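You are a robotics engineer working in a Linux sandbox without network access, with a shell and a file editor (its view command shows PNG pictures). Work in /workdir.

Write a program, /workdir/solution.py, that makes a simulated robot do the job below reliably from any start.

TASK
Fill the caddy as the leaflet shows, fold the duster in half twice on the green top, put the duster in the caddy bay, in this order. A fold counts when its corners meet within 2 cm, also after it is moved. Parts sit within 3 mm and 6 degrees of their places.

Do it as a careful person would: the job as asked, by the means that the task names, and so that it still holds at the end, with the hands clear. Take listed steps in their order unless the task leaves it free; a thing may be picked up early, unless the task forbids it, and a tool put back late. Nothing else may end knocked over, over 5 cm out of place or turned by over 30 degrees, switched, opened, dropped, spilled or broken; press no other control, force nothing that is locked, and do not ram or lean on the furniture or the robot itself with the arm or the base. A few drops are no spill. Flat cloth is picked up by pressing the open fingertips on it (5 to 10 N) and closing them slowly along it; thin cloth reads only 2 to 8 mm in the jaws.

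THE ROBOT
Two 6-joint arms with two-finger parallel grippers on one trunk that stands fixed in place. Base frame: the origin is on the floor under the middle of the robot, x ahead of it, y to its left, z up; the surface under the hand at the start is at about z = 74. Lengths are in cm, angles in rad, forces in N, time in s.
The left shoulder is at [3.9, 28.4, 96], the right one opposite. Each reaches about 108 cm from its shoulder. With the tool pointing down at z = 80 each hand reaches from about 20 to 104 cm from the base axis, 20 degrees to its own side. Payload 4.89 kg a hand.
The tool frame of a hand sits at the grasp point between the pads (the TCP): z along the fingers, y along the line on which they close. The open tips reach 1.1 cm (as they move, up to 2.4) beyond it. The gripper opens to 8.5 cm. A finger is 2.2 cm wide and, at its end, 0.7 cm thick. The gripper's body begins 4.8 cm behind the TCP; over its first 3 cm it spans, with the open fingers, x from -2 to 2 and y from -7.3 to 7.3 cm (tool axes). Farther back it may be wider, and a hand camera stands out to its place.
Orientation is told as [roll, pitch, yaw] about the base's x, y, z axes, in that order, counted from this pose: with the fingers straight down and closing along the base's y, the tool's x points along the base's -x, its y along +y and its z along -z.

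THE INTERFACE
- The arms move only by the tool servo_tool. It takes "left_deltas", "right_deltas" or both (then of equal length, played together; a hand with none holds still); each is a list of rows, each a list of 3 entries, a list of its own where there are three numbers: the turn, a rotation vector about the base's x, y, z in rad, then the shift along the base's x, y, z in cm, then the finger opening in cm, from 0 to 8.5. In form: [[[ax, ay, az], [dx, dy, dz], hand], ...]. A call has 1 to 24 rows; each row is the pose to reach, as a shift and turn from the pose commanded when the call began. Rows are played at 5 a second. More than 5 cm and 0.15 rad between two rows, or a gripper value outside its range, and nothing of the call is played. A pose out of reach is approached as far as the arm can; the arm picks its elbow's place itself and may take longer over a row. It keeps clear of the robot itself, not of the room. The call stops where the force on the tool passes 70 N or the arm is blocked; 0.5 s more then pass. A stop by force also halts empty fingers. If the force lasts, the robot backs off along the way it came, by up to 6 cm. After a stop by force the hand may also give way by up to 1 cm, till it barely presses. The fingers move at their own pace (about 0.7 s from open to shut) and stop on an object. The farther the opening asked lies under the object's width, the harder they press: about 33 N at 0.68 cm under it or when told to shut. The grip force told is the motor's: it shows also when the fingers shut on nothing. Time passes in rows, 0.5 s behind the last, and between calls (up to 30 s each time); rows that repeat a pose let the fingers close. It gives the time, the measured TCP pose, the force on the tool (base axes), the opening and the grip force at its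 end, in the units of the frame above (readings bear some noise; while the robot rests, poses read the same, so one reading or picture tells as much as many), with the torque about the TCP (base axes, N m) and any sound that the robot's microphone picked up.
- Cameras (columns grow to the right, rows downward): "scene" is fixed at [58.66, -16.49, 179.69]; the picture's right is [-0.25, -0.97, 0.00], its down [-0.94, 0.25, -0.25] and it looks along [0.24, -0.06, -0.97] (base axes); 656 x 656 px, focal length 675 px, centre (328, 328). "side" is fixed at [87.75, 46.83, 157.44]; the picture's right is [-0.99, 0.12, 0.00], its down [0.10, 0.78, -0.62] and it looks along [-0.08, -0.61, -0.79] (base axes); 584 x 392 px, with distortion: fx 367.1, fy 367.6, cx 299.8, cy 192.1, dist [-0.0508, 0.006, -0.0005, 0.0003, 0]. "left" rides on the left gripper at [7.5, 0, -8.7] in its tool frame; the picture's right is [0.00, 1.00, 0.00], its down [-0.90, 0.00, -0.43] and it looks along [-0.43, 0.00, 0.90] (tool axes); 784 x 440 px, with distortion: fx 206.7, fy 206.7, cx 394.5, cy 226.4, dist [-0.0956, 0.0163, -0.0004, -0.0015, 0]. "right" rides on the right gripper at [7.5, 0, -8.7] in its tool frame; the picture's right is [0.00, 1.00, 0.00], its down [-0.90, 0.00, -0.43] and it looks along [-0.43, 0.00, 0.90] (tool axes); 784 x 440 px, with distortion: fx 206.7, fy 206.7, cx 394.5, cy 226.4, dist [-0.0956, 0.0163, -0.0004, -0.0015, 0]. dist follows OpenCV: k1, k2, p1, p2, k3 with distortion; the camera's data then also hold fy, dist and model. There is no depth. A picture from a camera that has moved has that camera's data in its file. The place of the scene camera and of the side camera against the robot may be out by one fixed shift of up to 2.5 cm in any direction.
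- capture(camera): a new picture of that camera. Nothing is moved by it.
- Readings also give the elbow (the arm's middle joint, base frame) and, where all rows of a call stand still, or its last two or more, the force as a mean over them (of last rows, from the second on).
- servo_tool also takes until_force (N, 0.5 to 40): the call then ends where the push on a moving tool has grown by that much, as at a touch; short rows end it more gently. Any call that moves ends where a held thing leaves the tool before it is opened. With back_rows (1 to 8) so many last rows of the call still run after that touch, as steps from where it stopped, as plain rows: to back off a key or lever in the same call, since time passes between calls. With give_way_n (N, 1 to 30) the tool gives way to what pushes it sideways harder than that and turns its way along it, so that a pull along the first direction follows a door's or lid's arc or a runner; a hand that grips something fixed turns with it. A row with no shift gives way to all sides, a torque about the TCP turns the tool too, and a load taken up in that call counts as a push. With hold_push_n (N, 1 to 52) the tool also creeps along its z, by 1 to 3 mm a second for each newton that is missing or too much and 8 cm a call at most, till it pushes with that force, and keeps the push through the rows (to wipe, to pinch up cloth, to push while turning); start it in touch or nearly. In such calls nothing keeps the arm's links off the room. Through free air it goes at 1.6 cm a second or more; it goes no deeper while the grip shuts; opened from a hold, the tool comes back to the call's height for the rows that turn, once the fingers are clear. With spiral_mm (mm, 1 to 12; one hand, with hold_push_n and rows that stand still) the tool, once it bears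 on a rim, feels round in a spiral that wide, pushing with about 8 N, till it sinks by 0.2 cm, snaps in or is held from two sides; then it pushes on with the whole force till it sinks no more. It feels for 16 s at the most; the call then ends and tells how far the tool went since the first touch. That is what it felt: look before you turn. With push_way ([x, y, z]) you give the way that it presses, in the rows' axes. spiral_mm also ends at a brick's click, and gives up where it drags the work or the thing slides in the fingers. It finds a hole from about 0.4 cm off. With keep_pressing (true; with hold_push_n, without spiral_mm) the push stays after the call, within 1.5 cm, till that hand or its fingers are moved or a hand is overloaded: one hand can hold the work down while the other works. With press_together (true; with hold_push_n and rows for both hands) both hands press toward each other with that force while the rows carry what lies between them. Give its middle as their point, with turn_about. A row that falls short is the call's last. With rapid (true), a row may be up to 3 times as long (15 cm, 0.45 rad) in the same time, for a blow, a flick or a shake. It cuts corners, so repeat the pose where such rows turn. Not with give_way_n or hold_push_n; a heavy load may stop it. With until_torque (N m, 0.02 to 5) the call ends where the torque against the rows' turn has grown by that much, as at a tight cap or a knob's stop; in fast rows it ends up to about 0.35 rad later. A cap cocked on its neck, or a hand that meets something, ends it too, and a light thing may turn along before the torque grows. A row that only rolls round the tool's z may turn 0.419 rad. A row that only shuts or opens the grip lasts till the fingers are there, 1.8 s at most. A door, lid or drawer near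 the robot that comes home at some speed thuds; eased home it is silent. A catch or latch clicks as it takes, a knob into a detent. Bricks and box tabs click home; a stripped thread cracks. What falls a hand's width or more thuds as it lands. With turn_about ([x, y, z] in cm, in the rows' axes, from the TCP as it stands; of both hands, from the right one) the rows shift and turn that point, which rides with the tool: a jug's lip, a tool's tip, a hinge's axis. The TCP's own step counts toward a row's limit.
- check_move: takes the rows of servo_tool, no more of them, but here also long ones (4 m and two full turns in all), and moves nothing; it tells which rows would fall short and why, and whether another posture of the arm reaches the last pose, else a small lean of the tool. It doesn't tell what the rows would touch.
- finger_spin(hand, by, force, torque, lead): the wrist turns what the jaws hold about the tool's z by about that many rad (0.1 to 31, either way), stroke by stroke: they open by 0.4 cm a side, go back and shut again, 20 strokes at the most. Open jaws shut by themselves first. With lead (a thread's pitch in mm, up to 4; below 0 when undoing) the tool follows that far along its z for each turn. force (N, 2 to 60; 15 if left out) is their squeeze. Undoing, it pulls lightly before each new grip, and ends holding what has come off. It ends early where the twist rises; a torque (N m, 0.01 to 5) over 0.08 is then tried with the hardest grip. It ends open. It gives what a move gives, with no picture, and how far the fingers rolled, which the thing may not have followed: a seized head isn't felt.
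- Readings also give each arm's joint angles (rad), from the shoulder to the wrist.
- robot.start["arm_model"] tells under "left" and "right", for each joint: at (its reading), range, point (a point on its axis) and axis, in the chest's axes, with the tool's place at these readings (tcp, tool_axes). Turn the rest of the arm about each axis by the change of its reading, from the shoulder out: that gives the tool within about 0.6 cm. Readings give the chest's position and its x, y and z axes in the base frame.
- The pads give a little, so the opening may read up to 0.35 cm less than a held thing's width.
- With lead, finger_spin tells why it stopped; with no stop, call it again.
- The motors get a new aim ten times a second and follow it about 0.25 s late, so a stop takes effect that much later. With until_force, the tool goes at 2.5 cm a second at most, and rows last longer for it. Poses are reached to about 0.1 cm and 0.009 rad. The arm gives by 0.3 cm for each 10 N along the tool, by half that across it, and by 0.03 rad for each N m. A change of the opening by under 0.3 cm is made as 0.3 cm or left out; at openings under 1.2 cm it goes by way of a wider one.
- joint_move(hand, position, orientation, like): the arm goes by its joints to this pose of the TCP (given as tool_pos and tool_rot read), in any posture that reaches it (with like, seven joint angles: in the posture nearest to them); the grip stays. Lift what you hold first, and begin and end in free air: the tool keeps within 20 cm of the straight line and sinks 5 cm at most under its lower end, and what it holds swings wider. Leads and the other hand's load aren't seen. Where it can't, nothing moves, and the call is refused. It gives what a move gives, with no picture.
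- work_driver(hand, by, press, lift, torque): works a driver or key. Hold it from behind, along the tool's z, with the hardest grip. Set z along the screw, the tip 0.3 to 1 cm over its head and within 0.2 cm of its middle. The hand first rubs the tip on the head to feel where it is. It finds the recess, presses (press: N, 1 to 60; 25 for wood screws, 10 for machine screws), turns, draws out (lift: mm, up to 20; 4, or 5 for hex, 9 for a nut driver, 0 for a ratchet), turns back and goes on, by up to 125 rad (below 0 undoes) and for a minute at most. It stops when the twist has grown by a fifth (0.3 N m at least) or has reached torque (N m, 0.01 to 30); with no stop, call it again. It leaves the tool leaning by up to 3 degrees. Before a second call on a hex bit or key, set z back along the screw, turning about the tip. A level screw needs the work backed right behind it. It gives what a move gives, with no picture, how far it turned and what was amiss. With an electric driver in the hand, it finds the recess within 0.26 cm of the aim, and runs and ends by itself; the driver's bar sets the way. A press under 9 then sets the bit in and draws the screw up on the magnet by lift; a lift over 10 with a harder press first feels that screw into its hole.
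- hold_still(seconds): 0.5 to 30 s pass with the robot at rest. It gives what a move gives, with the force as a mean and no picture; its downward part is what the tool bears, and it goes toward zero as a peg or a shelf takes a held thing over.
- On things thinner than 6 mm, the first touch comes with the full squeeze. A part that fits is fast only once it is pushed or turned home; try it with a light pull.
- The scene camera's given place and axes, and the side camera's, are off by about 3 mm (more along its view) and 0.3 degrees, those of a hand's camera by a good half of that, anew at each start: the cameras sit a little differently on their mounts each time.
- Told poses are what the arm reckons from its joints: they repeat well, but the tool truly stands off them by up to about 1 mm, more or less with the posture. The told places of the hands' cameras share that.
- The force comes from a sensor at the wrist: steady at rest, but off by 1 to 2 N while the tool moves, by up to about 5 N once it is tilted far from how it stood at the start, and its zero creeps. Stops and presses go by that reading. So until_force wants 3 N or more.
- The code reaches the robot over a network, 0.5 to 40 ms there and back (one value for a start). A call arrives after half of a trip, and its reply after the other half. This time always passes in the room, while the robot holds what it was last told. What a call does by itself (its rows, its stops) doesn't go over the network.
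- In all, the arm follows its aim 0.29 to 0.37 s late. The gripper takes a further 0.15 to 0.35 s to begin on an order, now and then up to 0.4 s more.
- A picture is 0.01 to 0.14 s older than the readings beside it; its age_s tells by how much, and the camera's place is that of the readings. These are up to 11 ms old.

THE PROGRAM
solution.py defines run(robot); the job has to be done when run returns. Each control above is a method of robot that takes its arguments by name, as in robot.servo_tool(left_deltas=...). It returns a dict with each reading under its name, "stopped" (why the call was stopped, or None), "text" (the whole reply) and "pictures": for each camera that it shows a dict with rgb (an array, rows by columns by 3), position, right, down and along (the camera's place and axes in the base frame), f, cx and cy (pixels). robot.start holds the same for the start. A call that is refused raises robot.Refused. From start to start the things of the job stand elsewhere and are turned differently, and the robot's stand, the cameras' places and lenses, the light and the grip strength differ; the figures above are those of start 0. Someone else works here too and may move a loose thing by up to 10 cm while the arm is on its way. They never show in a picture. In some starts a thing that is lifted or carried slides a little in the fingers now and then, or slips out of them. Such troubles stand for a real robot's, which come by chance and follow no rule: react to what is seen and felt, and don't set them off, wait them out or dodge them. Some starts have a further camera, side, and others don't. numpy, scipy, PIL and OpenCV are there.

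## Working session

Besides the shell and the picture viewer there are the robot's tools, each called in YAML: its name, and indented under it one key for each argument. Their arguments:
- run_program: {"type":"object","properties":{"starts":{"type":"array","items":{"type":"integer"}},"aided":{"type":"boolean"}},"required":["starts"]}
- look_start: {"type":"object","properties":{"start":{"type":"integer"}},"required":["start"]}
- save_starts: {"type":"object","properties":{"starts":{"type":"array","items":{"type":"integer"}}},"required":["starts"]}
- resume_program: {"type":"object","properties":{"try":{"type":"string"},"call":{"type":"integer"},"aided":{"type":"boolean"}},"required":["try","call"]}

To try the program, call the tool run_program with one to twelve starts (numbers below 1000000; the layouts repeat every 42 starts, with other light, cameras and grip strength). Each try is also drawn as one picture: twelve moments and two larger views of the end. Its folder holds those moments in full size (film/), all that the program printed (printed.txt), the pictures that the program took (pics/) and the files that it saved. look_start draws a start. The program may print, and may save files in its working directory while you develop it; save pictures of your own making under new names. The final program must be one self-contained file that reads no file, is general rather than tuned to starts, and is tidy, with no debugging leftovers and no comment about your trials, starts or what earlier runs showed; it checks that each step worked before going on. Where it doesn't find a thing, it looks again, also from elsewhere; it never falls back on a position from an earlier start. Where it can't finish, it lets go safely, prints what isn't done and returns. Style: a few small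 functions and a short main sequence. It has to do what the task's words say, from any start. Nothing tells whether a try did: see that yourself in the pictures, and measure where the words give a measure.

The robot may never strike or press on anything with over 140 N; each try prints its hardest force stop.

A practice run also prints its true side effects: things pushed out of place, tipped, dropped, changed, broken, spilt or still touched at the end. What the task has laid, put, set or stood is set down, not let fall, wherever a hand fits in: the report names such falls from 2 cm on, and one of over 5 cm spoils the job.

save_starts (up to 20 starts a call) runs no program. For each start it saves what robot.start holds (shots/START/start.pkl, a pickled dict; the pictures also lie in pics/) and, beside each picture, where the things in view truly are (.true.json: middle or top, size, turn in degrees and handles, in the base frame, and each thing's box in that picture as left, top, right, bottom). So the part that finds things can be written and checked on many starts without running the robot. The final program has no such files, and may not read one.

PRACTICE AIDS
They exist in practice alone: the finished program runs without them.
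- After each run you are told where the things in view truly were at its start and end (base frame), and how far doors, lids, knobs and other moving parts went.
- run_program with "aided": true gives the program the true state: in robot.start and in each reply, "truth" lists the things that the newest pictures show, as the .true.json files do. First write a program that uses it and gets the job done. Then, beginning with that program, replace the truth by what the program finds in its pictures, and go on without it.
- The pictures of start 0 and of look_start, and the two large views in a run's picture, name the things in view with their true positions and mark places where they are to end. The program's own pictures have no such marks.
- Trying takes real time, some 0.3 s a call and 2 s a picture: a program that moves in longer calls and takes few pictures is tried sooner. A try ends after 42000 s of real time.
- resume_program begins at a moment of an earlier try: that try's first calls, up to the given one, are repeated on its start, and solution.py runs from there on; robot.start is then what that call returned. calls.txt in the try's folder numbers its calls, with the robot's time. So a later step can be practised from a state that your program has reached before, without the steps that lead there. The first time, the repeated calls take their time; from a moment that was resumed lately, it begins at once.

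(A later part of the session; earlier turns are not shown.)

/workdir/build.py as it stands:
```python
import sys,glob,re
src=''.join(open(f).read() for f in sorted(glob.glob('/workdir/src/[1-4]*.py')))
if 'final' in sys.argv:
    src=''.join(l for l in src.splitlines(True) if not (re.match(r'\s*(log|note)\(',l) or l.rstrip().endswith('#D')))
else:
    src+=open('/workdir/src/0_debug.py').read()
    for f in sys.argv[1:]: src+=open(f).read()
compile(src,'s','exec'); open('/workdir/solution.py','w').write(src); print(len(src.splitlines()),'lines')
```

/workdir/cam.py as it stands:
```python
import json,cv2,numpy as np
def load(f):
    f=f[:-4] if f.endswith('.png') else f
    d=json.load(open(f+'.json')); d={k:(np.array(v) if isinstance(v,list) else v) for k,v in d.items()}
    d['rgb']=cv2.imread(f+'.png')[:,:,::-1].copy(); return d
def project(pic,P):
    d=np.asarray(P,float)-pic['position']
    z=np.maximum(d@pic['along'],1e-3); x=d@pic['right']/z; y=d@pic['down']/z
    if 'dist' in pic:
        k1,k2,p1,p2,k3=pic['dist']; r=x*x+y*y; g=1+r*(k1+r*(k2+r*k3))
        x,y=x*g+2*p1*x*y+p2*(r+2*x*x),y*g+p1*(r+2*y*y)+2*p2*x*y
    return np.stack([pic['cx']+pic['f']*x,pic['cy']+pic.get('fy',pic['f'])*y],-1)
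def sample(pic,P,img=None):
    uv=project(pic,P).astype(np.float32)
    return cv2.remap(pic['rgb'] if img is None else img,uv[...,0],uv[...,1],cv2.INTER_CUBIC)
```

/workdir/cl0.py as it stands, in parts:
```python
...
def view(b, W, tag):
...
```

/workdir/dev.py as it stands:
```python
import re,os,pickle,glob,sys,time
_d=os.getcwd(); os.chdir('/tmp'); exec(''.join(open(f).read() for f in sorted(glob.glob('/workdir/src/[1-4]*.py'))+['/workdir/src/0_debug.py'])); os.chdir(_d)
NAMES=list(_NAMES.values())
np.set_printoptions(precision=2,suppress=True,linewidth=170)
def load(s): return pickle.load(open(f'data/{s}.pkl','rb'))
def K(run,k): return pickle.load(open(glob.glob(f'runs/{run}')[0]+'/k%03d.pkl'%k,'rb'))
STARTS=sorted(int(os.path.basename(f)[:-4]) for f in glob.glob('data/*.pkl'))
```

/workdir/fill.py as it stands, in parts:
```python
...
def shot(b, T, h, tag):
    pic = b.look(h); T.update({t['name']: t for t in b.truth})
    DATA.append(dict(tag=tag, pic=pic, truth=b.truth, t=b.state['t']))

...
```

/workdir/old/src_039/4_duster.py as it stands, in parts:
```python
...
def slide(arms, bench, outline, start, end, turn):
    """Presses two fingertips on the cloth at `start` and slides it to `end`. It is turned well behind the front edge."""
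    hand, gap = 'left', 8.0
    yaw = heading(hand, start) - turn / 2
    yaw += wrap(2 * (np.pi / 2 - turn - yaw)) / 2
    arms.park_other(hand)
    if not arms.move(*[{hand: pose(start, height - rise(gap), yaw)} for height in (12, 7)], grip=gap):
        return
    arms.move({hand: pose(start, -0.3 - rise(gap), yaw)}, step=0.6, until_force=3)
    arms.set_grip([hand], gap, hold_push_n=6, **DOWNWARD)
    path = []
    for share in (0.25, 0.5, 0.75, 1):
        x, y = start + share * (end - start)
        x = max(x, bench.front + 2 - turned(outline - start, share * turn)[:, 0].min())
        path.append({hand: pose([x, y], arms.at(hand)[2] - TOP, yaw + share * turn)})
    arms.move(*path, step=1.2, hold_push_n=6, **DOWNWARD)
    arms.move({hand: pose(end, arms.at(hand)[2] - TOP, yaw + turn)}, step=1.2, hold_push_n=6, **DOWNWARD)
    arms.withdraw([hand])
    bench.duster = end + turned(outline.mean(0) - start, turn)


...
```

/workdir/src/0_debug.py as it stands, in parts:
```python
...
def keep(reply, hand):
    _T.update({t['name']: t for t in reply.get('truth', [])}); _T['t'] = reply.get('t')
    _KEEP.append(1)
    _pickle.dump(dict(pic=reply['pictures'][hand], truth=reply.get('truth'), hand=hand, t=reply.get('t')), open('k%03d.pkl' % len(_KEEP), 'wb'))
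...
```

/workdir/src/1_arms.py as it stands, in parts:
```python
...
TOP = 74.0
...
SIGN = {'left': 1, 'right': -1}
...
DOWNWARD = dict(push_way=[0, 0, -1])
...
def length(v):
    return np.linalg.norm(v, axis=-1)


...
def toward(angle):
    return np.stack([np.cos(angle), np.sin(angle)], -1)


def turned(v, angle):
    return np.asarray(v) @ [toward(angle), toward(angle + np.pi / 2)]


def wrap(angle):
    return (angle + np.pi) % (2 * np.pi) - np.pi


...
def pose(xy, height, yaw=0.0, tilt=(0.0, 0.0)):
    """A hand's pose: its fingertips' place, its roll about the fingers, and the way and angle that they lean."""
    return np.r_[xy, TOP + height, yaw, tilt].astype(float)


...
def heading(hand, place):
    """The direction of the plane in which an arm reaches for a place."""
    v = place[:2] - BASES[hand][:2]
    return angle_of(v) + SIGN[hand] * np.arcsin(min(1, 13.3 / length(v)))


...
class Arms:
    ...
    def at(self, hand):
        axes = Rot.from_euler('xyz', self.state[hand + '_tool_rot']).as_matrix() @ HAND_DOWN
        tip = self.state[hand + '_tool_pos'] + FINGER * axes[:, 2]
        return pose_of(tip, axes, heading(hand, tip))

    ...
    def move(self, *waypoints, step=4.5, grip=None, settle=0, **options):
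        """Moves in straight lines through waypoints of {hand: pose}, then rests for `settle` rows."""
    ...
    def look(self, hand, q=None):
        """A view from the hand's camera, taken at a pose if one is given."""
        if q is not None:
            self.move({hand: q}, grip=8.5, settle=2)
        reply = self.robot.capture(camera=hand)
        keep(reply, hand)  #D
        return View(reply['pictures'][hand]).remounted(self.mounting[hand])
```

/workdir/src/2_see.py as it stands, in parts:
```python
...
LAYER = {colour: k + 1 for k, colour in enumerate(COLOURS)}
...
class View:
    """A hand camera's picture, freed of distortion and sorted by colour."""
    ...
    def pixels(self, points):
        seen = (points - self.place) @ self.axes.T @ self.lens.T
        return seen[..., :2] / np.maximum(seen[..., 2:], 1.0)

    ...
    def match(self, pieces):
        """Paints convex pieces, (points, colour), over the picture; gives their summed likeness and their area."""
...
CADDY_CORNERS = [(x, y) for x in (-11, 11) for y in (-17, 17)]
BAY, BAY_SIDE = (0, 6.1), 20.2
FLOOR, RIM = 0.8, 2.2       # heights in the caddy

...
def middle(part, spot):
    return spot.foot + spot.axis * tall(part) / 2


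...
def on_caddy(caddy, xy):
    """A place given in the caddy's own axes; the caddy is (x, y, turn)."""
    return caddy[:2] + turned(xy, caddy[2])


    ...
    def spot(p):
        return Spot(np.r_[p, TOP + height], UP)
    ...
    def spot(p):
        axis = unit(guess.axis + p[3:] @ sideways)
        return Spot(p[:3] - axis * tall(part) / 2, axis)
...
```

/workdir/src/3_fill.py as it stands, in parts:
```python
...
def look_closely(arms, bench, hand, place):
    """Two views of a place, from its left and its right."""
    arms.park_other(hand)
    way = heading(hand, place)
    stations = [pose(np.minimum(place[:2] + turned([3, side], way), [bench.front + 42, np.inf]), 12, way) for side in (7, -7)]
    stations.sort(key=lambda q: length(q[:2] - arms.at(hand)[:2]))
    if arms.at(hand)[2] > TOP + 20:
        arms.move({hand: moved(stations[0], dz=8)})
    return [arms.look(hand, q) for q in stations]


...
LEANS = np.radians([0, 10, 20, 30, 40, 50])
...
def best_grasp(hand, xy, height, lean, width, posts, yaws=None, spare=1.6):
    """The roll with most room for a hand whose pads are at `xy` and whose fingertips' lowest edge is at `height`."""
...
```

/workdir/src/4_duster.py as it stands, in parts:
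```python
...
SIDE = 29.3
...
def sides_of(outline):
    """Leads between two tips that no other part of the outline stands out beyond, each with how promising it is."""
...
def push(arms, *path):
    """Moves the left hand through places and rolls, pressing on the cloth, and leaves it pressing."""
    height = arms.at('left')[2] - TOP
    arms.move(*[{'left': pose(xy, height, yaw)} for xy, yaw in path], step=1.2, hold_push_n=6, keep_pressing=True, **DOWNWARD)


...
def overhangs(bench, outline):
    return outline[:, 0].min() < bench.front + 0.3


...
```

```bash
cd /workdir && awk 'length>120 && !/^ *(log|note)\(/ && !/#D$/{print FILENAME":"FNR":"$0}' src/[1-4]*.py | sed 's/^src\///'
```

```text
2_see.py:4:# Brightness, red over green and blue over green (logarithms, counted from the green top's), and how far the ratios stray.
2_see.py:29:        self.likeness[LAYER['wood']] = self.likeness[[LAYER['wood'], LAYER['orange']]].max(0)   # the duster may cover it
2_see.py:126:# hole: in the caddy's axes; width: in the jaws; grip: the fingertips' height; bands: (height, radius, colour) from the foot up
2_see.py:218:    return sum(view.match(pieces if (view.place - middle(part, spot)) @ spot.axis > 0 else pieces[::-1]) for view in views)
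3_fill.py:36:        walls = [*product(np.linspace(-10.6, 10.6, 30), (-16.6, -4.4, 16.6)), *product((-10.6, 10.6), np.linspace(-16.6, 16.6, 46))]
3_fill.py:37:        return np.array(rows + [(*self.duster, 10, TOP + 3)] + [(*xy, 0.4, TOP + RIM) for xy in on_caddy(self.caddy, walls)])
3_fill.py:82:    stations = [pose(np.minimum(place[:2] + turned([3, side], way), [bench.front + 42, np.inf]), 12, way) for side in (7, -7)]
3_fill.py:164:    """The grasp of a standing part, and, if it can't go straight to its hole so, the one that sets it down in the open."""
3_fill.py:167:    pick = max((pick._replace(room=min(pick.room, over_hole(bench, part, pick.lean).room)) for pick in picks), key=room_of)
3_fill.py:175:    """Grasps that stand a fallen part up by a quarter turn of the hand, or first lay it where there is room for that."""
3_fill.py:185:    pick = max((best_grasp(hand, held[:2], height, lean, part.width, posts, [along, along + np.pi]) for lean in LEANS[:4]), key=room_of)
4_duster.py:28:            flaw = 0.5 * abs(span - SIDE) + max(bulge - 1, 0) + 2 * sum(max(abs(tip.angle - 1.55) - 0.1, 0) for tip in (left, right))
4_duster.py:46:    """The lead of a duster with so many neat folds, sought the closer to `way` the greater the loyalty. None if it has none."""
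4_duster.py:48:        return max(sides_of(outline), key=lambda side: side[0] - loyalty * abs(wrap(side[1].way - way)) ** 2, default=(0, None))[1]
4_duster.py:141:    arms.move(*[{'left': pose(xy, height, yaw)} for xy, yaw in path], step=1.2, hold_push_n=6, keep_pressing=True, **DOWNWARD)
4_duster.py:145:    """Presses two fingertips on the cloth at `start` and slides it to `end`. It is turned well behind the front edge."""
4_duster.py:153:    least_x = {share: bench.front + 2 - turned(outline - start, share * turn)[:, 0].min() for share in (0.25, 0.5, 0.75, 1)}
4_duster.py:154:    push(arms, *[(np.maximum(start + share * (end - start), [x, -np.inf]), yaw + share * turn) for share, x in least_x.items()])
4_duster.py:168:    """Lines the lead up behind the front edge, then slides it on till it overhangs. Gives it, pinned by the left hand, or None."""
4_duster.py:258:        """Moves through stops: how far ahead of home, height, lean. Tells whether both hands got there with the cloth."""
4_duster.py:301:                if abs(tip.angle - 1.6) < 0.23 and tip.inward @ [1, -SIGN[hand]] > 1.25 and length(tip.place - place) < 3.5]
4_duster.py:310:    """Lays the duster out by its lead. If that is a whole side and the opposite corners come open, folds it onto them."""
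4_duster.py:339:    way = min(toward(bench.caddy[2] + np.pi / 4 + np.arange(4) * np.pi / 2), key=lambda way: way @ toward(heading(hand, bay)))
```

```bash
cd /workdir && python - <<'E'
def sub(p, pairs):
    s=open(p).read()
    for a,b in pairs:
        assert s.count(a)==1,(p,a)
        s=s.replace(a,b)
    open(p,'w').write(s)
sub('src/1_arms.py',[
("""        reply = self.robot.capture(camera=hand)
        keep(reply, hand)  #D
        return View(reply['pictures'][hand])""","""        shot = self.robot.capture(camera=hand)
        keep(shot, hand)  #D
        return View(shot['pictures'][hand])""")])
sub('src/2_see.py',[
("# Brightness, red over green and blue over green (logarithms, counted from the green top's), and how far the ratios stray.",
 "# Brightness, red over green and blue over green (logarithms, less the green top's), and how far the ratios stray."),
("        self.likeness[LAYER['wood']] = self.likeness[[LAYER['wood'], LAYER['orange']]].max(0)   # the duster may cover it\n",
 "        # The duster may cover the caddy's wood.\n        self.likeness[LAYER['wood']] = self.likeness[[LAYER['wood'], LAYER['orange']]].max(0)\n"),
("# hole: in the caddy's axes; width: in the jaws; grip: the fingertips' height; bands: (height, radius, colour) from the foot up",
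 "# hole: in the caddy's axes; width: in the jaws; grip: the fingertips' height over its foot;\n# bands: (height, radius, colour) from the foot up"),
("    return sum(view.match(pieces if (view.place - middle(part, spot)) @ spot.axis > 0 else pieces[::-1]) for view in views)",
 "    centre = middle(part, spot)\n    return sum(view.match(pieces if (view.place - centre) @ spot.axis > 0 else pieces[::-1]) for view in views)"),
("BAY, BAY_SIDE = (0, 6.1), 20.2\n",
 "CADDY_WALLS = [*product(np.linspace(-10.6, 10.6, 30), (-16.6, -4.4, 16.6)),\n               *product((-10.6, 10.6), np.linspace(-16.6, 16.6, 46))]\nBAY, BAY_SIDE = (0, 6.1), 20.2\n"),
])
sub('src/3_fill.py',[
("""        walls = [*product(np.linspace(-10.6, 10.6, 30), (-16.6, -4.4, 16.6)), *product((-10.6, 10.6), np.linspace(-16.6, 16.6, 46))]
        return np.array(rows + [(*self.duster, 10, TOP + 3)] + [(*xy, 0.4, TOP + RIM) for xy in on_caddy(self.caddy, walls)])
""","""        walls = [(*xy, 0.4, TOP + RIM) for xy in on_caddy(self.caddy, CADDY_WALLS)]
        return np.array(rows + [(*self.duster, 10, TOP + 3)] + walls)
"""),
("""    way = heading(hand, place)
    stations = [pose(np.minimum(place[:2] + turned([3, side], way), [bench.front + 42, np.inf]), 12, way) for side in (7, -7)]
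""","""    way, farthest = heading(hand, place), [bench.front + 42, np.inf]
    stations = [pose(np.minimum(place[:2] + turned([3, side], way), farthest), 12, way) for side in (7, -7)]
"""),
('''"""The grasp of a standing part, and, if it can't go straight to its hole so, the one that sets it down in the open."""''',
 '''"""The grasp of a standing part and, unless that suits its hole too, the one that sets it down in the open."""'''),
('''"""Grasps that stand a fallen part up by a quarter turn of the hand, or first lay it where there is room for that."""''',
 '''"""Grasps that stand a fallen part up by a quarter turn of the hand, or first lay it where there is room."""'''),
("""    pick = max((best_grasp(hand, held[:2], height, lean, part.width, posts, [along, along + np.pi]) for lean in LEANS[:4]), key=room_of)
""","""    pick = max((best_grasp(hand, held[:2], height, lean, part.width, posts, [along, along + np.pi])
                for lean in LEANS[:4]), key=room_of)
"""),
])
sub('src/4_duster.py',[
("""            flaw = 0.5 * abs(span - SIDE) + max(bulge - 1, 0) + 2 * sum(max(abs(tip.angle - 1.55) - 0.1, 0) for tip in (left, right))
""","""            unsquare = sum(max(abs(tip.angle - 1.55) - 0.1, 0) for tip in (left, right))
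            flaw = 0.5 * abs(span - SIDE) + max(bulge - 1, 0) + 2 * unsquare
"""),
('''"""The lead of a duster with so many neat folds, sought the closer to `way` the greater the loyalty. None if it has none."""
    if folds == 0:
        return max(sides_of(outline), key=lambda side: side[0] - loyalty * abs(wrap(side[1].way - way)) ** 2, default=(0, None))[1]
''','''"""The lead of a duster with so many neat folds, or None. The greater the loyalty, the closer it keeps to `way`."""
    if folds == 0:
        return max(sides_of(outline), default=(0, None),
                   key=lambda side: side[0] - loyalty * wrap(side[1].way - way) ** 2)[1]
'''),
("""    height = arms.at('left')[2] - TOP
    arms.move(*[{'left': pose(xy, height, yaw)} for xy, yaw in path], step=1.2, hold_push_n=6, keep_pressing=True, **DOWNWARD)
""","""    points = [{'left': pose(xy, arms.at('left')[2] - TOP, yaw)} for xy, yaw in path]
    arms.move(*points, step=1.2, hold_push_n=6, keep_pressing=True, **DOWNWARD)
"""),
('''"""Presses two fingertips on the cloth at `start` and slides it to `end`. It is turned well behind the front edge."""''',
 '''"""Presses two fingertips on the cloth at `start` and slides it to `end`, turning it behind the front edge."""'''),
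("""    least_x = {share: bench.front + 2 - turned(outline - start, share * turn)[:, 0].min() for share in (0.25, 0.5, 0.75, 1)}
    push(arms, *[(np.maximum(start + share * (end - start), [x, -np.inf]), yaw + share * turn) for share, x in least_x.items()])
""","""    path = []
    for share in (0.25, 0.5, 0.75, 1):
        least_x = bench.front + 2 - turned(outline - start, share * turn)[:, 0].min()
        path.append((np.maximum(start + share * (end - start), [least_x, -np.inf]), yaw + share * turn))
    push(arms, *path)
"""),
('''"""Lines the lead up behind the front edge, then slides it on till it overhangs. Gives it, pinned by the left hand, or None."""''',
 '''"""Lines the lead up and slides it over the front edge. Gives it, with the left hand pinning the cloth, or None."""'''),
('''"""Moves through stops: how far ahead of home, height, lean. Tells whether both hands got there with the cloth."""''',
 '''"""Moves through stops (how far ahead of home, height, lean); tells whether both hands kept the cloth."""'''),
("""                if abs(tip.angle - 1.6) < 0.23 and tip.inward @ [1, -SIGN[hand]] > 1.25 and length(tip.place - place) < 3.5]
""","""                if abs(tip.angle - 1.6) < 0.23 and tip.inward @ [1, -SIGN[hand]] > 1.25
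                and length(tip.place - place) < 3.5]
"""),
('''"""Lays the duster out by its lead. If that is a whole side and the opposite corners come open, folds it onto them."""''',
 '''"""Lays the duster out by its lead. If that is a whole side and the other corners lie open, folds it onto them."""'''),
("""    way = min(toward(bench.caddy[2] + np.pi / 4 + np.arange(4) * np.pi / 2), key=lambda way: way @ toward(heading(hand, bay)))
""","""    diagonals = toward(bench.caddy[2] + np.pi / 4 + np.arange(4) * np.pi / 2)
    way = diagonals[np.argmin(diagonals @ toward(heading(hand, bay)))]
"""),
])
E
python build.py final && awk 'length>120{print FNR": "length}' solution.py; python - <<'E'
import ast,re
s=open('/workdir/solution.py').read(); t=ast.parse(s)
names=set()
for n in ast.walk(t):
    if isinstance(n,(ast.FunctionDef,ast.ClassDef)): names.add(n.name)
    if isinstance(n,ast.Name) and isinstance(n.ctx,ast.Store): names.add(n.id)
    if isinstance(n,ast.alias): names.add(n.asname or n.name)
print([n for n in names if len(re.findall(r'\b'+n+r'\b',s))<2])
for f in ast.walk(t):
    if isinstance(f,ast.FunctionDef):
        st={n.id for n in ast.walk(f) if isinstance(n,ast.Name) and isinstance(n.ctx,ast.Store)}|{a.arg for a in f.args.args}
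        ld={n.id for n in ast.walk(f) if isinstance(n,ast.Name) and isinstance(n.ctx,ast.Load)}
        if st-ld-{'_','self'}: print(f.name, st-ld)
E
python build.py
```

```text
1093 lines
619: 123
['run']
1137 lines
```

run_program:
  starts: [8,10,11,12,13,16,17,19]
  aided: true

```text
start 8: the program ran to its end; ended at 871 s after 442 calls; force stops 7, the hardest at 92 N; side effects: none; picture: runs/042_start8/film.png
truly, at the start (base frame, cm): caddy middle [82.4, -54.6, 75.1], turned -85.0 degrees; cyan ink pot middle [90.4, -34.5, 76.1], turned -45.0 degrees; magenta ink pot middle [91.6, 5.4, 76.1], turned 38.0 degrees; yellow ink pot middle [68.9, -26.8, 76.1], turned 134.0 degrees; black ink pot middle [83.8, -19.8, 76.1], turned -70.0 degrees; stand magnifier middle [67.8, -15.5, 76.4], turned 70.0 degrees; dropper bottle middle [81.9, -6.5, 77.5], turned 37.0 degrees; small dabber middle [87.4, -11.3, 76.6], turned 85.0 degrees; round proof stamp middle [90.6, -6.2, 76.5], turned 80.0 degrees; marking crayon middle [74.6, -8.9, 76.3], turned 17.0 degrees; duster middle [79.0, 24.3, 76.2], its own corners [[81.0, 23.0, 74.1], [83.8, 19.7, 75.8], [69.5, 27.7, 74.1], [80.0, 35.4, 74.1]], 22% lying open; green top top [92.0, -10.0, 74.0], turned -90.0 degrees; caddy bay top [88.4, -54.1, 74.8], turned -85.0 degrees
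truly, at the end (base frame, cm): caddy middle [82.8, -54.5, 75.1], turned -86.0 degrees; cyan ink pot middle [75.0, -47.3, 76.9], turned 3.0 degrees; magenta ink pot middle [75.4, -52.5, 76.9], turned -33.0 degrees; yellow ink pot middle [75.8, -57.6, 76.9], turned 88.0 degrees; black ink pot middle [76.2, -62.7, 76.9], turned -125.0 degrees; stand magnifier middle [68.7, -47.2, 77.2], turned 46.0 degrees; dropper bottle middle [69.1, -52.0, 78.3], turned -81.0 degrees; small dabber middle [69.3, -55.8, 77.4], turned 16.0 degrees; round proof stamp middle [70.0, -63.9, 77.3], turned 33.0 degrees; marking crayon middle [69.6, -59.4, 77.1], turned -90.0 degrees; duster middle [87.9, -52.8, 75.1], its own corners [[80.4, -46.8, 75.1], [80.3, -46.6, 74.9], [80.8, -46.6, 75.4], [80.3, -46.7, 75.2]], 27% lying open; green top top [92.0, -10.0, 74.0], turned -90.0 degrees; caddy bay top [88.8, -54.0, 74.8], turned -86.0 degrees

start 10: the program ran to its end; ended at 863 s after 470 calls; force stops 0; side effects: none; picture: runs/042_start10/film.png
truly, at the start (base frame, cm): caddy middle [72.3, -55.8, 75.1], turned -167.0 degrees; cyan ink pot middle [61.3, -22.2, 76.1], turned 11.0 degrees; magenta ink pot middle [93.1, -15.7, 76.1], turned 172.0 degrees; yellow ink pot middle [57.0, -32.3, 76.1], turned -20.0 degrees; black ink pot middle [89.7, -26.2, 76.1], turned -22.0 degrees; stand magnifier middle [78.4, -7.6, 76.4], turned 47.0 degrees; dropper bottle middle [65.4, -32.7, 77.5], turned -35.0 degrees; small dabber middle [77.1, -25.4, 76.6], turned 96.0 degrees; round proof stamp middle [75.5, -32.3, 76.5], turned -12.0 degrees; marking crayon middle [73.2, -15.6, 76.3], turned 86.0 degrees; duster middle [73.7, 6.3, 76.3], its own corners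 [[75.8, 2.1, 74.1], [78.0, -1.9, 76.2], [61.9, 9.1, 74.3], [77.1, 14.2, 74.1]], 24% lying open; green top top [87.0, -20.0, 74.0], turned -90.0 degrees; caddy bay top [73.7, -61.7, 74.8], turned -167.0 degrees
truly, at the end (base frame, cm): caddy middle [72.3, -55.8, 75.1], turned -167.0 degrees; cyan ink pot middle [78.2, -46.9, 76.9], turned -20.0 degrees; magenta ink pot middle [73.2, -48.2, 76.9], turned 137.0 degrees; yellow ink pot middle [68.2, -49.4, 76.9], turned -40.0 degrees; black ink pot middle [63.1, -50.6, 76.9], turned -63.0 degrees; stand magnifier middle [77.2, -40.7, 77.2], turned 83.0 degrees; dropper bottle middle [72.6, -41.9, 78.3], turned 3.0 degrees; small dabber middle [68.9, -42.8, 77.4], turned 91.0 degrees; round proof stamp middle [61.1, -44.6, 77.3], turned -16.0 degrees; marking crayon middle [65.4, -43.6, 77.1], turned 99.0 degrees; duster middle [73.3, -61.4, 75.2], its own corners [[64.8, -56.8, 75.0], [64.9, -56.6, 74.9], [65.7, -56.0, 75.3], [65.3, -56.3, 75.1]], 27% lying open; green top top [87.0, -20.0, 74.0], turned -90.0 degrees; caddy bay top [73.7, -61.7, 74.8], turned -167.0 degrees

start 11: the program ran to its end; ended at 912 s after 473 calls; force stops 0; side effects: none; picture: runs/042_start11/film.png
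truly, at the start (base frame, cm): caddy middle [72.6, -39.7, 75.1], turned -165.0 degrees; cyan ink pot middle [93.5, 0.4, 76.1], turned 33.0 degrees; magenta ink pot middle [90.9, -21.9, 76.1], turned 94.0 degrees; yellow ink pot middle [74.8, -13.8, 76.1], turned -117.0 degrees; black ink pot middle [92.0, -14.9, 76.1], turned -169.0 degrees; stand magnifier middle [80.0, -2.0, 76.4], turned -91.0 degrees; dropper bottle middle [65.6, -3.5, 77.5], turned 173.0 degrees; small dabber middle [93.6, 9.2, 76.6], turned -111.0 degrees; round proof stamp middle [93.7, -6.8, 76.5], turned 18.0 degrees; marking crayon middle [80.0, -11.0, 76.3], turned 2.0 degrees; duster middle [70.4, 25.1, 76.5], its own corners [[73.8, 24.8, 74.1], [75.9, 16.2, 75.2], [70.3, 32.5, 74.4], [72.3, 36.2, 74.1]], 22% lying open; green top top [92.0, -10.0, 74.0], turned -90.0 degrees; caddy bay top [74.1, -45.6, 74.8], turned -165.0 degrees
truly, at the end (base frame, cm): caddy middle [72.5, -39.8, 75.1], turned -166.0 degrees; cyan ink pot middle [78.4, -30.8, 76.9], turned -12.0 degrees; magenta ink pot middle [73.3, -32.1, 76.9], turned 69.0 degrees; yellow ink pot middle [68.3, -33.4, 76.9], turned -155.0 degrees; black ink pot middle [63.3, -34.6, 76.9], turned 166.0 degrees; stand magnifier middle [77.2, -24.7, 77.2], turned -62.0 degrees; dropper bottle middle [72.6, -25.8, 78.3], turned -176.0 degrees; small dabber middle [69.0, -26.7, 77.4], turned -149.0 degrees; round proof stamp middle [61.1, -28.6, 77.3], turned 5.0 degrees; marking crayon middle [65.5, -27.6, 77.1], turned 10.0 degrees; duster middle [72.8, -45.1, 75.2], its own corners [[64.8, -39.8, 75.4], [64.2, -40.5, 74.9], [64.3, -40.9, 75.1], [64.5, -39.9, 75.3]], 28% lying open; green top top [92.0, -10.0, 74.0], turned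 -90.0 degrees; caddy bay top [74.0, -45.7, 74.8], turned -166.0 degrees

start 12: the program ran to its end; ended at 771 s after 413 calls; force stops 0; side effects: none; picture: runs/042_start12/film.png
truly, at the start (base frame, cm): caddy middle [82.5, -47.4, 75.1], turned -74.0 degrees; cyan ink pot middle [82.2, -17.5, 76.1], turned 127.0 degrees; magenta ink pot middle [82.4, -1.6, 76.1], turned -17.0 degrees; yellow ink pot middle [78.3, -25.2, 76.1], turned 168.0 degrees; black ink pot middle [95.9, -21.3, 76.1], turned -110.0 degrees; stand magnifier middle [89.2, -13.8, 76.4], turned 166.0 degrees; dropper bottle middle [96.4, -9.7, 77.5], turned 46.0 degrees; small dabber middle [82.4, -9.1, 76.6], turned -123.0 degrees; round proof stamp middle [68.5, -21.7, 76.5], turned -82.0 degrees; marking crayon middle [89.7, -26.6, 76.3], turned 54.0 degrees; duster middle [77.7, 20.2, 76.2], its own corners [[82.3, 19.9, 74.1], [82.8, 11.3, 77.1], [75.6, 28.8, 74.1], [79.5, 28.3, 74.1]], 21% lying open; green top top [92.0, -15.0, 74.0], turned -90.0 degrees; caddy bay top [88.4, -45.8, 74.8], turned -74.0 degrees
truly, at the end (base frame, cm): caddy middle [82.6, -47.4, 75.1], turned -74.0 degrees; cyan ink pot middle [73.6, -41.8, 76.9], turned 172.0 degrees; magenta ink pot middle [75.0, -46.8, 76.9], turned -71.0 degrees; yellow ink pot middle [76.3, -51.8, 76.9], turned 133.0 degrees; black ink pot middle [77.8, -56.8, 76.9], turned -147.0 degrees; stand magnifier middle [67.4, -43.0, 77.2], turned 143.0 degrees; dropper bottle middle [68.7, -47.7, 78.3], turned -49.0 degrees; small dabber middle [69.6, -51.3, 77.4], turned 162.0 degrees; round proof stamp middle [71.9, -59.1, 77.3], turned -113.0 degrees; marking crayon middle [70.7, -54.8,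 77.1], turned -25.0 degrees; duster middle [87.8, -45.3, 75.5], its own corners [[79.4, -41.0, 75.3], [79.3, -41.4, 75.1], [78.9, -40.7, 74.9], [79.9, -41.1, 76.3]], 26% lying open; green top top [92.0, -15.0, 74.0], turned -90.0 degrees; caddy bay top [88.4, -45.8, 74.8], turned -74.0 degrees

start 13: the program ran to its end; ended at 701 s after 377 calls; force stops 0; side effects: none; picture: runs/042_start13/film.png
truly, at the start (base frame, cm): caddy middle [75.3, -51.7, 75.1], turned -71.0 degrees; cyan ink pot middle [94.0, -19.8, 76.1], turned -53.0 degrees; magenta ink pot middle [91.3, -11.8, 76.1], turned -11.0 degrees; yellow ink pot middle [77.2, -31.8, 76.1], turned 20.0 degrees; black ink pot middle [72.8, -18.3, 76.1], turned -52.0 degrees; stand magnifier middle [56.3, -20.3, 76.4], turned 119.0 degrees; dropper bottle middle [78.7, -11.4, 77.5], turned -106.0 degrees; small dabber middle [79.5, -5.7, 76.6], turned -119.0 degrees; round proof stamp middle [71.2, -25.2, 76.5], turned -18.0 degrees; marking crayon middle [83.4, -20.4, 76.3], turned 126.0 degrees; duster middle [66.9, 17.3, 76.1], its own corners [[69.9, 15.3, 74.1], [75.1, 11.4, 76.0], [64.0, 24.1, 76.6], [65.6, 29.6, 74.1]], 21% lying open; green top top [87.0, -20.0, 74.0], turned -90.0 degrees; caddy bay top [81.1, -49.7, 74.8], turned -71.0 degrees
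truly, at the end (base frame, cm): caddy middle [75.3, -52.0, 75.1], turned -71.0 degrees; cyan ink pot middle [65.9, -47.0, 76.9], turned -98.0 degrees; magenta ink pot middle [67.7, -51.9, 76.9], turned -54.0 degrees; yellow ink pot middle [69.5, -56.8, 76.9], turned -6.0 degrees; black ink pot middle [71.0, -61.7, 76.9], turned -94.0 degrees; stand magnifier middle [59.9, -48.5, 77.2], turned 88.0 degrees; dropper bottle middle [61.5, -53.1, 78.3], turned 156.0 degrees; small dabber middle [62.6, -56.6, 77.4], turned 168.0 degrees; round proof stamp middle [65.4, -64.3, 77.3], turned -53.0 degrees; marking crayon middle [63.9, -60.1, 77.1], turned 45.0 degrees; duster middle [79.9, -49.3, 75.2], its own corners [[71.5, -44.8, 75.3], [71.2, -44.7, 75.1], [71.1, -45.4, 75.1], [71.1, -45.2, 74.9]], 28% lying open; green top top [87.0, -20.0, 74.0], turned -90.0 degrees; caddy bay top [81.1, -50.0, 74.8], turned -71.0 degrees

start 16: the program ran to its end; ended at 970 s after 494 calls; force stops 0; side effects: none; picture: runs/042_start16/film.png
truly, at the start (base frame, cm): caddy middle [71.7, -33.1, 75.1], turned -100.0 degrees; cyan ink pot middle [74.2, -3.4, 76.1], turned -85.0 degrees; magenta ink pot middle [90.2, 17.5, 76.1], turned 112.0 degrees; yellow ink pot middle [82.0, -1.6, 76.1], turned -110.0 degrees; black ink pot middle [58.9, -4.9, 76.1], turned 137.0 degrees; stand magnifier middle [81.7, -12.5, 76.4], turned -124.0 degrees; dropper bottle middle [94.0, -12.0, 77.5], turned -120.0 degrees; small dabber middle [79.6, 6.8, 76.6], turned 33.0 degrees; round proof stamp middle [65.9, -7.9, 76.5], turned -111.0 degrees; marking crayon middle [71.6, -8.9, 76.3], turned -43.0 degrees; duster middle [68.1, 34.7, 76.5], its own corners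 [[70.4, 34.8, 74.4], [76.7, 29.4, 75.1], [58.4, 35.9, 74.1], [66.7, 44.0, 74.2]], 24% lying open; green top top [87.0, 0.0, 74.0], turned -90.0 degrees; caddy bay top [77.7, -34.1, 74.8], turned -100.0 degrees
truly, at the end (base frame, cm): caddy middle [71.9, -33.1, 75.1], turned -99.0 degrees; cyan ink pot middle [66.0, -24.3, 76.9], turned -75.0 degrees; magenta ink pot middle [65.1, -29.4, 76.9], turned 109.0 degrees; yellow ink pot middle [64.3, -34.5, 76.9], turned -89.0 degrees; black ink pot middle [63.5, -39.5, 76.9], turned 54.0 degrees; stand magnifier middle [60.0, -22.8, 77.2], turned -129.0 degrees; dropper bottle middle [59.2, -27.5, 78.3], turned -29.0 degrees; small dabber middle [58.5, -31.3, 77.4], turned 76.0 degrees; round proof stamp middle [57.2, -39.2, 77.3], turned -117.0 degrees; marking crayon middle [57.9, -34.7, 77.1], turned 29.0 degrees; duster middle [76.9, -34.8, 75.2], its own corners [[69.2, -40.2, 75.6], [69.7, -40.9, 75.8], [69.3, -40.7, 75.1], [69.1, -40.8, 74.9]], 27% lying open; green top top [87.0, 0.0, 74.0], turned -90.0 degrees; caddy bay top [77.9, -34.1, 74.8], turned -99.0 degrees

start 17: the program ran to its end; ended at 857 s after 445 calls; force stops 0; side effects: none; picture: runs/042_start17/film.png
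truly, at the start (base frame, cm): caddy middle [78.4, -48.5, 75.1], turned 107.0 degrees; cyan ink pot middle [93.6, -26.0, 76.1], turned 17.0 degrees; magenta ink pot middle [100.2, -6.2, 76.1], turned -96.0 degrees; yellow ink pot middle [64.2, -17.9, 76.1], turned -12.0 degrees; black ink pot middle [70.6, -13.5, 76.1], turned -15.0 degrees; stand magnifier middle [73.9, -26.6, 76.4], turned 133.0 degrees; dropper bottle middle [81.2, -12.5, 77.5], turned 2.0 degrees; small dabber middle [103.3, 4.5, 76.6], turned 168.0 degrees; round proof stamp middle [88.0, -14.6, 76.5], turned -127.0 degrees; marking crayon middle [93.3, -17.0, 76.3], turned 168.0 degrees; duster middle [79.3, 26.6, 76.4], its own corners [[82.2, 25.2, 74.1], [86.0, 20.3, 76.9], [78.4, 32.5, 77.8], [82.2, 38.7, 74.1]], 22% lying open; green top top [92.0, -10.0, 74.0], turned -90.0 degrees; caddy bay top [72.6, -50.3, 74.8], turned 107.0 degrees
truly, at the end (base frame, cm): caddy middle [78.5, -48.4, 75.1], turned 107.0 degrees; cyan ink pot middle [87.7, -53.7, 76.9], turned -6.0 degrees; magenta ink pot middle [86.2, -48.7, 76.9], turned -142.0 degrees; yellow ink pot middle [84.5, -43.8, 76.9], turned -43.0 degrees; black ink pot middle [82.9, -38.8, 76.9], turned -50.0 degrees; stand magnifier middle [93.9, -52.4, 77.2], turned 89.0 degrees; dropper bottle middle [92.4, -47.8, 78.3], turned 129.0 degrees; small dabber middle [91.2, -44.1, 77.4], turned 84.0 degrees; round proof stamp middle [88.9, -36.5, 77.3], turned -152.0 degrees; marking crayon middle [90.2, -40.8, 77.1], turned 97.0 degrees; duster middle [71.7, -49.6, 75.2], its own corners [[62.8, -45.1, 74.9], [63.2, -45.0, 75.1], [63.1, -46.3, 75.2], [63.7, -44.9, 75.3]], 27% lying open; green top top [92.0, -10.0, 74.0], turned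 -90.0 degrees; caddy bay top [72.6, -50.3, 74.8], turned 107.0 degrees

start 19: the program ran to its end; ended at 381 s after 212 calls; force stops 0; side effects: none; picture: runs/042_start19/film.png
truly, at the start (base frame, cm): caddy middle [73.8, -51.4, 75.1], turned -93.0 degrees; cyan ink pot middle [90.4, -3.1, 76.1], turned -29.0 degrees; magenta ink pot middle [77.0, -14.7, 76.1], turned -28.0 degrees; yellow ink pot middle [61.1, -30.0, 76.1], turned 154.0 degrees; black ink pot middle [86.1, -30.2, 76.1], turned 171.0 degrees; stand magnifier middle [74.1, -27.1, 76.4], turned -29.0 degrees; dropper bottle middle [68.9, -19.1, 77.5], turned -2.0 degrees; small dabber middle [91.1, -23.9, 76.6], turned -99.0 degrees; round proof stamp middle [85.2, -14.1, 76.5], turned -36.0 degrees; marking crayon middle [67.7, -29.3, 76.3], turned 149.0 degrees; duster middle [74.4, 12.6, 76.3], its own corners [[76.2, 11.8, 74.1], [82.0, 8.0, 74.1], [65.2, 14.1, 74.1], [74.7, 22.7, 74.1]], 24% lying open; green top top [87.0, -20.0, 74.0], turned -90.0 degrees; caddy bay top [79.8, -51.8, 74.8], turned -93.0 degrees
truly, at the end (base frame, cm): caddy middle [73.8, -51.4, 75.1], turned -93.0 degrees; cyan ink pot middle [59.5, -8.4, 76.1], turned 132.0 degrees; magenta ink pot middle [77.0, -14.7, 76.1], turned -28.0 degrees; yellow ink pot middle [61.1, -30.0, 76.1], turned 154.0 degrees; black ink pot middle [86.1, -30.2, 76.1], turned 171.0 degrees; stand magnifier middle [74.1, -27.1, 76.4], turned -29.0 degrees; dropper bottle middle [68.9, -19.1, 77.5], turned -2.0 degrees; small dabber middle [91.1, -23.9, 76.6], turned -99.0 degrees; round proof stamp middle [85.2, -14.1, 76.5], turned -36.0 degrees; marking crayon middle [67.7, -29.3, 76.3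], turned 149.0 degrees; duster middle [74.4, 12.6, 76.3], its own corners [[76.2, 11.8, 74.1], [82.0, 8.0, 74.1], [65.2, 14.1, 74.1], [74.7, 22.7, 74.1]], 24% lying open; green top top [87.0, -20.0, 74.0], turned -90.0 degrees; caddy bay top [79.8, -51.8, 74.8], turned -93.0 degrees
Stopped: the cyan ink pot is not in its hole. Not done: fill the caddy; fold the duster twice and put it in the bay; check that the parts still sit in their holes
```

```bash
cd /workdir && cut -c1-230 runs/042_start19/log.txt | grep -v "far" | head -16; echo; grep -n "stopped\|SHORT\|REFUSED\|spiral\|blocked" runs/042_start8/log.txt | grep -v "held thing" | cut -c1-200 | head -20
```

```text
bearings 51.32 51.04 [73.66, -51.42, -1.62] [0.02, 0.13, -0.19, 0.1, -0.13, 0.01]
 37.1
  fit 11 cyan ink pot near 0.94 [90.32, -3.05, 74.0] True err [-0.08, 0.05, 0.0] 0
   stopped in row 7 (right hand): the held thing left the tool; the comma
  fit! 13 cyan ink pot near 0.65 [76.2, -8.18, 75.48] [0.91, -0.4, -0.09] err [-0.49, 0.48, -0.31] 90
  fit! 15 cyan ink pot near 0.73 [78.18, -9.34, 74.0] True err [-0.42, 0.16, 0.5] 90
   stopped in row 2 (right hand): the held thing left the tool; the comma
   grip 2.55
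  fit! 17 cyan ink pot near 0.71 [78.88, -9.34, 74.0] True err [-0.52, 0.16, 0.5] 90
   grip 2.6
  fit! 19 cyan ink pot near 0.7 [79.35, -9.43, 74.0] True err [-0.55, -0.03, 0.5] 90
   stopped in row 4 (right hand): the held thing left the tool; the comma
   grip 2.75
   stopped in row 3 (right hand): the held thing left the tool; the comma
  fit! 21 cyan ink pot near 0.71 [79.37, -9.53, 74.0] True err [-0.53, -0.03, 0.5] 90
   stopped in row 4 (right hand): the held thing left the tool; the comma

28:   spiral [-0.11, 0.03, -0.4]
38:   spiral [0.51, 0.18, -0.12]
47:   stopped in row 5 (right hand): the force on the tool passed its limit 
49:   stopped in row 6 (right hand): the force on the tool passed its limit 
50:   stopped in row 6 (right hand): the force on the tool passed its limit 
51:   stopped in row 5 (left hand): the force on the tool passed its limit a
52:   stopped in row 4 (left hand): the force on the tool passed its limit a
53:   stopped in row 3 (left hand): the force on the tool passed its limit a
```

```bash
cd /workdir && cut -c1-200 runs/042_start19/log.txt | grep -v "far" | sed -n '17,60p' | grep -v "stopped"; echo; sed -n '42,58p' runs/042_start8/log.txt | cut -c1-220; cat kv.py; python kv.py 042_start19:12,13,14,15
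```

```text
   grip 2.88
  fit! 24 cyan ink pot near -0.53 [66.93, -43.29, 74.8] True err [-13.07, -33.99, 1.3] 90
  fit! 30 cyan ink pot near 0.71 [81.88, -8.51, 75.79] [-0.92, -0.36, -0.16] err [-0.05, 0.03, -0.14] 90
   right pick 0.6 [78.85, -9.7, 74.3, 0.37, 0.0, 0.0] 0.0 3.2 aside [58.04, -8.0, 74.3, -0.26, 0.0, -0.0]
  fit! 32 cyan ink pot near -0.32 [59.33, -8.34, 74.0] True err [-0.17, 0.06, 0.0] 180

round 0 folds 0 k 61 t None [[81.0,23.0,74.1],[83.8,19.7,75.8],[69.5,27.7,74.1],[80.0,35.4,74.1]] 0.22
   stopped in row 3 (left hand): the held thing left the tool; the comman
   slid [59.62, 4.58] -0.34 14.9 False
   stopped in row 3 (left hand): the held thing left the tool; the comman
   slid [59.67, 1.61] 0.05 14.84 False
   stopped in row 5 (right hand): the force on the tool passed its limit 
   scoop failed [7.56, -2.3, -6.7, 13.6]
   stopped in row 6 (right hand): the force on the tool passed its limit 
   stopped in row 6 (right hand): the force on the tool passed its limit 
   stopped in row 5 (left hand): the force on the tool passed its limit a
   stopped in row 4 (left hand): the force on the tool passed its limit a
   stopped in row 3 (left hand): the force on the tool passed its limit a
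round 1 folds 0 k 64 t None [[59.8,5.9,74.1],[63.8,8.1,74.8],[56.0,-1.5,68.6],[56.0,4.7,65.9]] 0.21
round 2 folds 0 k 65 t None [[67.8,6.0,74.1],[71.6,8.0,75.0],[56.7,-2.2,74.1],[53.4,2.8,73.6]] 0.27
round 3 folds 0 k 66 t None [[75.0,6.3,74.1],[78.8,8.1,75.3],[64.5,-2.5,74.1],[61.2,4.6,74.1]] 0.26
   slid [60.37, 2.16] -0.11 19.27 False
   scooped 0.36
exec(open('dev.py').read())
from cam import sample
res=float(os.environ.get('RES',0.35)); ims=[]
for a in sys.argv[1:]:
    run,ks=a.split(':')
    for k in map(int,ks.split(',')):
        d=K(run,k); pic=d['pic']; c0=pic['position'][:2]+[6,0]
        u,w=np.meshgrid(28-np.arange(int(56/res))*res,25-np.arange(int(50/res))*res)
        im=sample(pic,np.stack([c0[0]+w,c0[1]+u,0*u+74.2],-1))[:,:,::-1].copy(); cv2.putText(im,f'{run[9:]} k{k}',(3,12),0,.4,(0,255,255)); ims.append(im)
n=min(len(ims),9); ims+=[ims[0]*0]*(-len(ims)%n)
cv2.imwrite('v/m.png',np.vstack([np.hstack(ims[i:i+n]) for i in range(0,len(ims),n)]))
```

View /workdir/v/m.png

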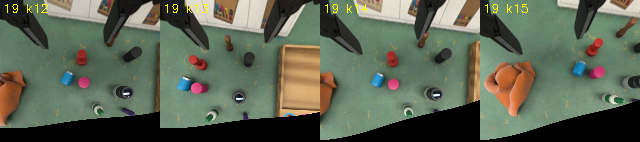

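```bash
cd /workdir && cat dev.py; cat > zoom.py <<'E'
exec(open('dev.py').read())
name=sys.argv[1]; ims=[]
for a in sys.argv[2:]:
    run,ks=a.split(':')
    for k in map(int,ks.split(',')):
        d=K(run,k); pic=d['pic']; v=View(pic)
        t=[t for t in d['truth'] if name in t['name']]
        if not t: continue
        u,w=v.pixels(np.array(t[0]['centre'])).astype(int)
        rgb=cv2.undistort(pic['rgb'],v.lens,np.asarray(pic['dist']))
        im=cv2.getRectSubPix(rgb,(70,70),(float(u),float(w)))[:,:,::-1]
        im=cv2.resize(im,None,fx=2,fy=2,interpolation=cv2.INTER_CUBIC); cv2.putText(im,f'k{k}',(3,12),0,.4,(0,255,255)); ims.append(im)
n=min(len(ims),7); ims+=[ims[0]*0]*(-len(ims)%n)
cv2.imwrite('v/m.png',np.vstack([np.hstack(ims[i:i+n]) for i in range(0,len(ims),n)]))
E
python zoom.py cyan 042_start19:10,11,12,13,14,15,16,17,20,21,29,30,31,32; python - <<'E'
import pickle
d=pickle.load(open('/workdir/runs/042_start19/k015.pkl','rb'))
print([t for t in d['truth'] if 'cyan' in t['name']])
E
grep -n -v "servo_tool$\|capture$" runs/042_start8/calls.txt | head; grep -n "capture" runs/042_start8/calls.txt | sed -n '61,65p'
```

```text
import re,os,pickle,glob,sys,time
_d=os.getcwd(); os.chdir('/tmp'); exec(''.join(open(f).read() for f in sorted(glob.glob('/workdir/src/[1-4]*.py'))+['/workdir/src/0_debug.py'])); os.chdir(_d)
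NAMES=list(_NAMES.values())
np.set_printoptions(precision=2,suppress=True,linewidth=170)
def load(s): return pickle.load(open(f'data/{s}.pkl','rb'))
def K(run,k): return pickle.load(open(glob.glob(f'runs/{run}')[0]+'/k%03d.pkl'%k,'rb'))
STARTS=sorted(int(os.path.basename(f)[:-4]) for f in glob.glob('data/*.pkl'))
[{'name': 'cyan ink pot', 'centre': [78.6, -9.5, 75.6], 'size': [3.2, 3.2, 4.2], 'yaw': 63.0, 'tilt': 90, 'foot_top_z': [73.6, 77.6]}]
205:205 384.1 s capture
214:214 403.9 s capture
223:223 422.0 s capture
239:239 456.0 s capture
247:247 472.7 s capture
```

View /workdir/v/m.png

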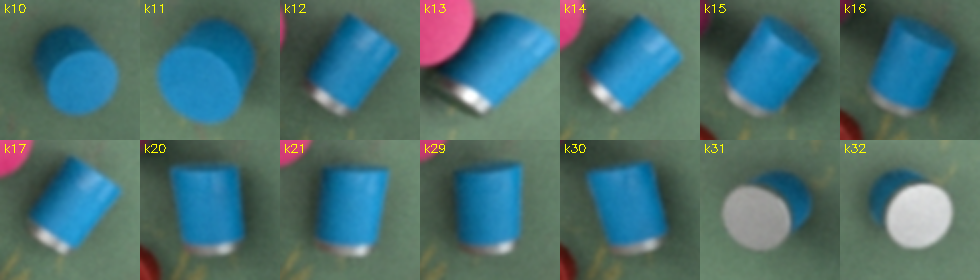

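```bash
cd /workdir && cat t15.py; grep -h "fit" runs/0[2-4]*/log.txt | grep near | awk '$NF>20' | awk '{print $3,$NF}' | sort | uniq -c | sort -rn | head -30 | tr '\n' ';'
```

```text
exec(open('dev.py').read())
from multiprocessing import Pool
def one(d):
    run=os.path.basename(d); L=open(d+'/log.txt').read(); m=re.search(r'bearings (\S+) (\S+) (\[.*?\]) (\[.*?\])',L)
    caddy=np.array(eval(m[3])); mount=np.array(eval(m[4]))/[1,1,1,57,57,57]; out=[]; n=0; seen=set(); t0=time.time()
    for k,name in re.findall(r'fit!? (\d+) (.*?) near',L.split('FILLED')[0]):
        k=int(k); p=[p for p in PARTS if p.name==name][0]; ks=[K(run,j) for j in (k-1,k)]
        t=[t for t in ks[1]['truth'] if t['name']==_NAMES[name]]
        if not t: continue
        t=t[0]; c=np.array(t['centre']); key=(name,tuple(np.round(c)))
        if key in seen and t['tilt']<5: continue
        seen.add(key)
        views=[View(j['pic']).remounted(mount*(j['hand']=='right')) for j in ks]
        if length(c[:2]-caddy[:2])<20:
            c2=find_caddy(views,caddy); caddy=caddy if c2 is None else c2
        s=find_part(views,p,caddy,lambda q:length(q-c[:2])<13 and not any(length(q-on_caddy(caddy,o.hole))<2 for o in PARTS[:PARTS.index(p)])); n+=1
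        if s is None: out.append((k,name[:4],None)); continue
        e=length(middle(p,s)-c); tilt=np.degrees(np.arccos(np.clip(s.axis[2],-1,1)))
        if e>0.35 or abs(tilt-t['tilt'])>12: out.append((k,name[:4],round(float(e),2),round(tilt),t['tilt']))
    return run,n,'%.1fs'%((time.time()-t0)/n),out
with Pool(2) as P:
    for r in P.map(one,sys.argv[1:],1): print(*r)
     29 crayon 90;     23 dropper 90;      7 yellow 90;      7 cyan 90;      1 yellow 44;      1 stamp 30;      1 cyan 180;
```

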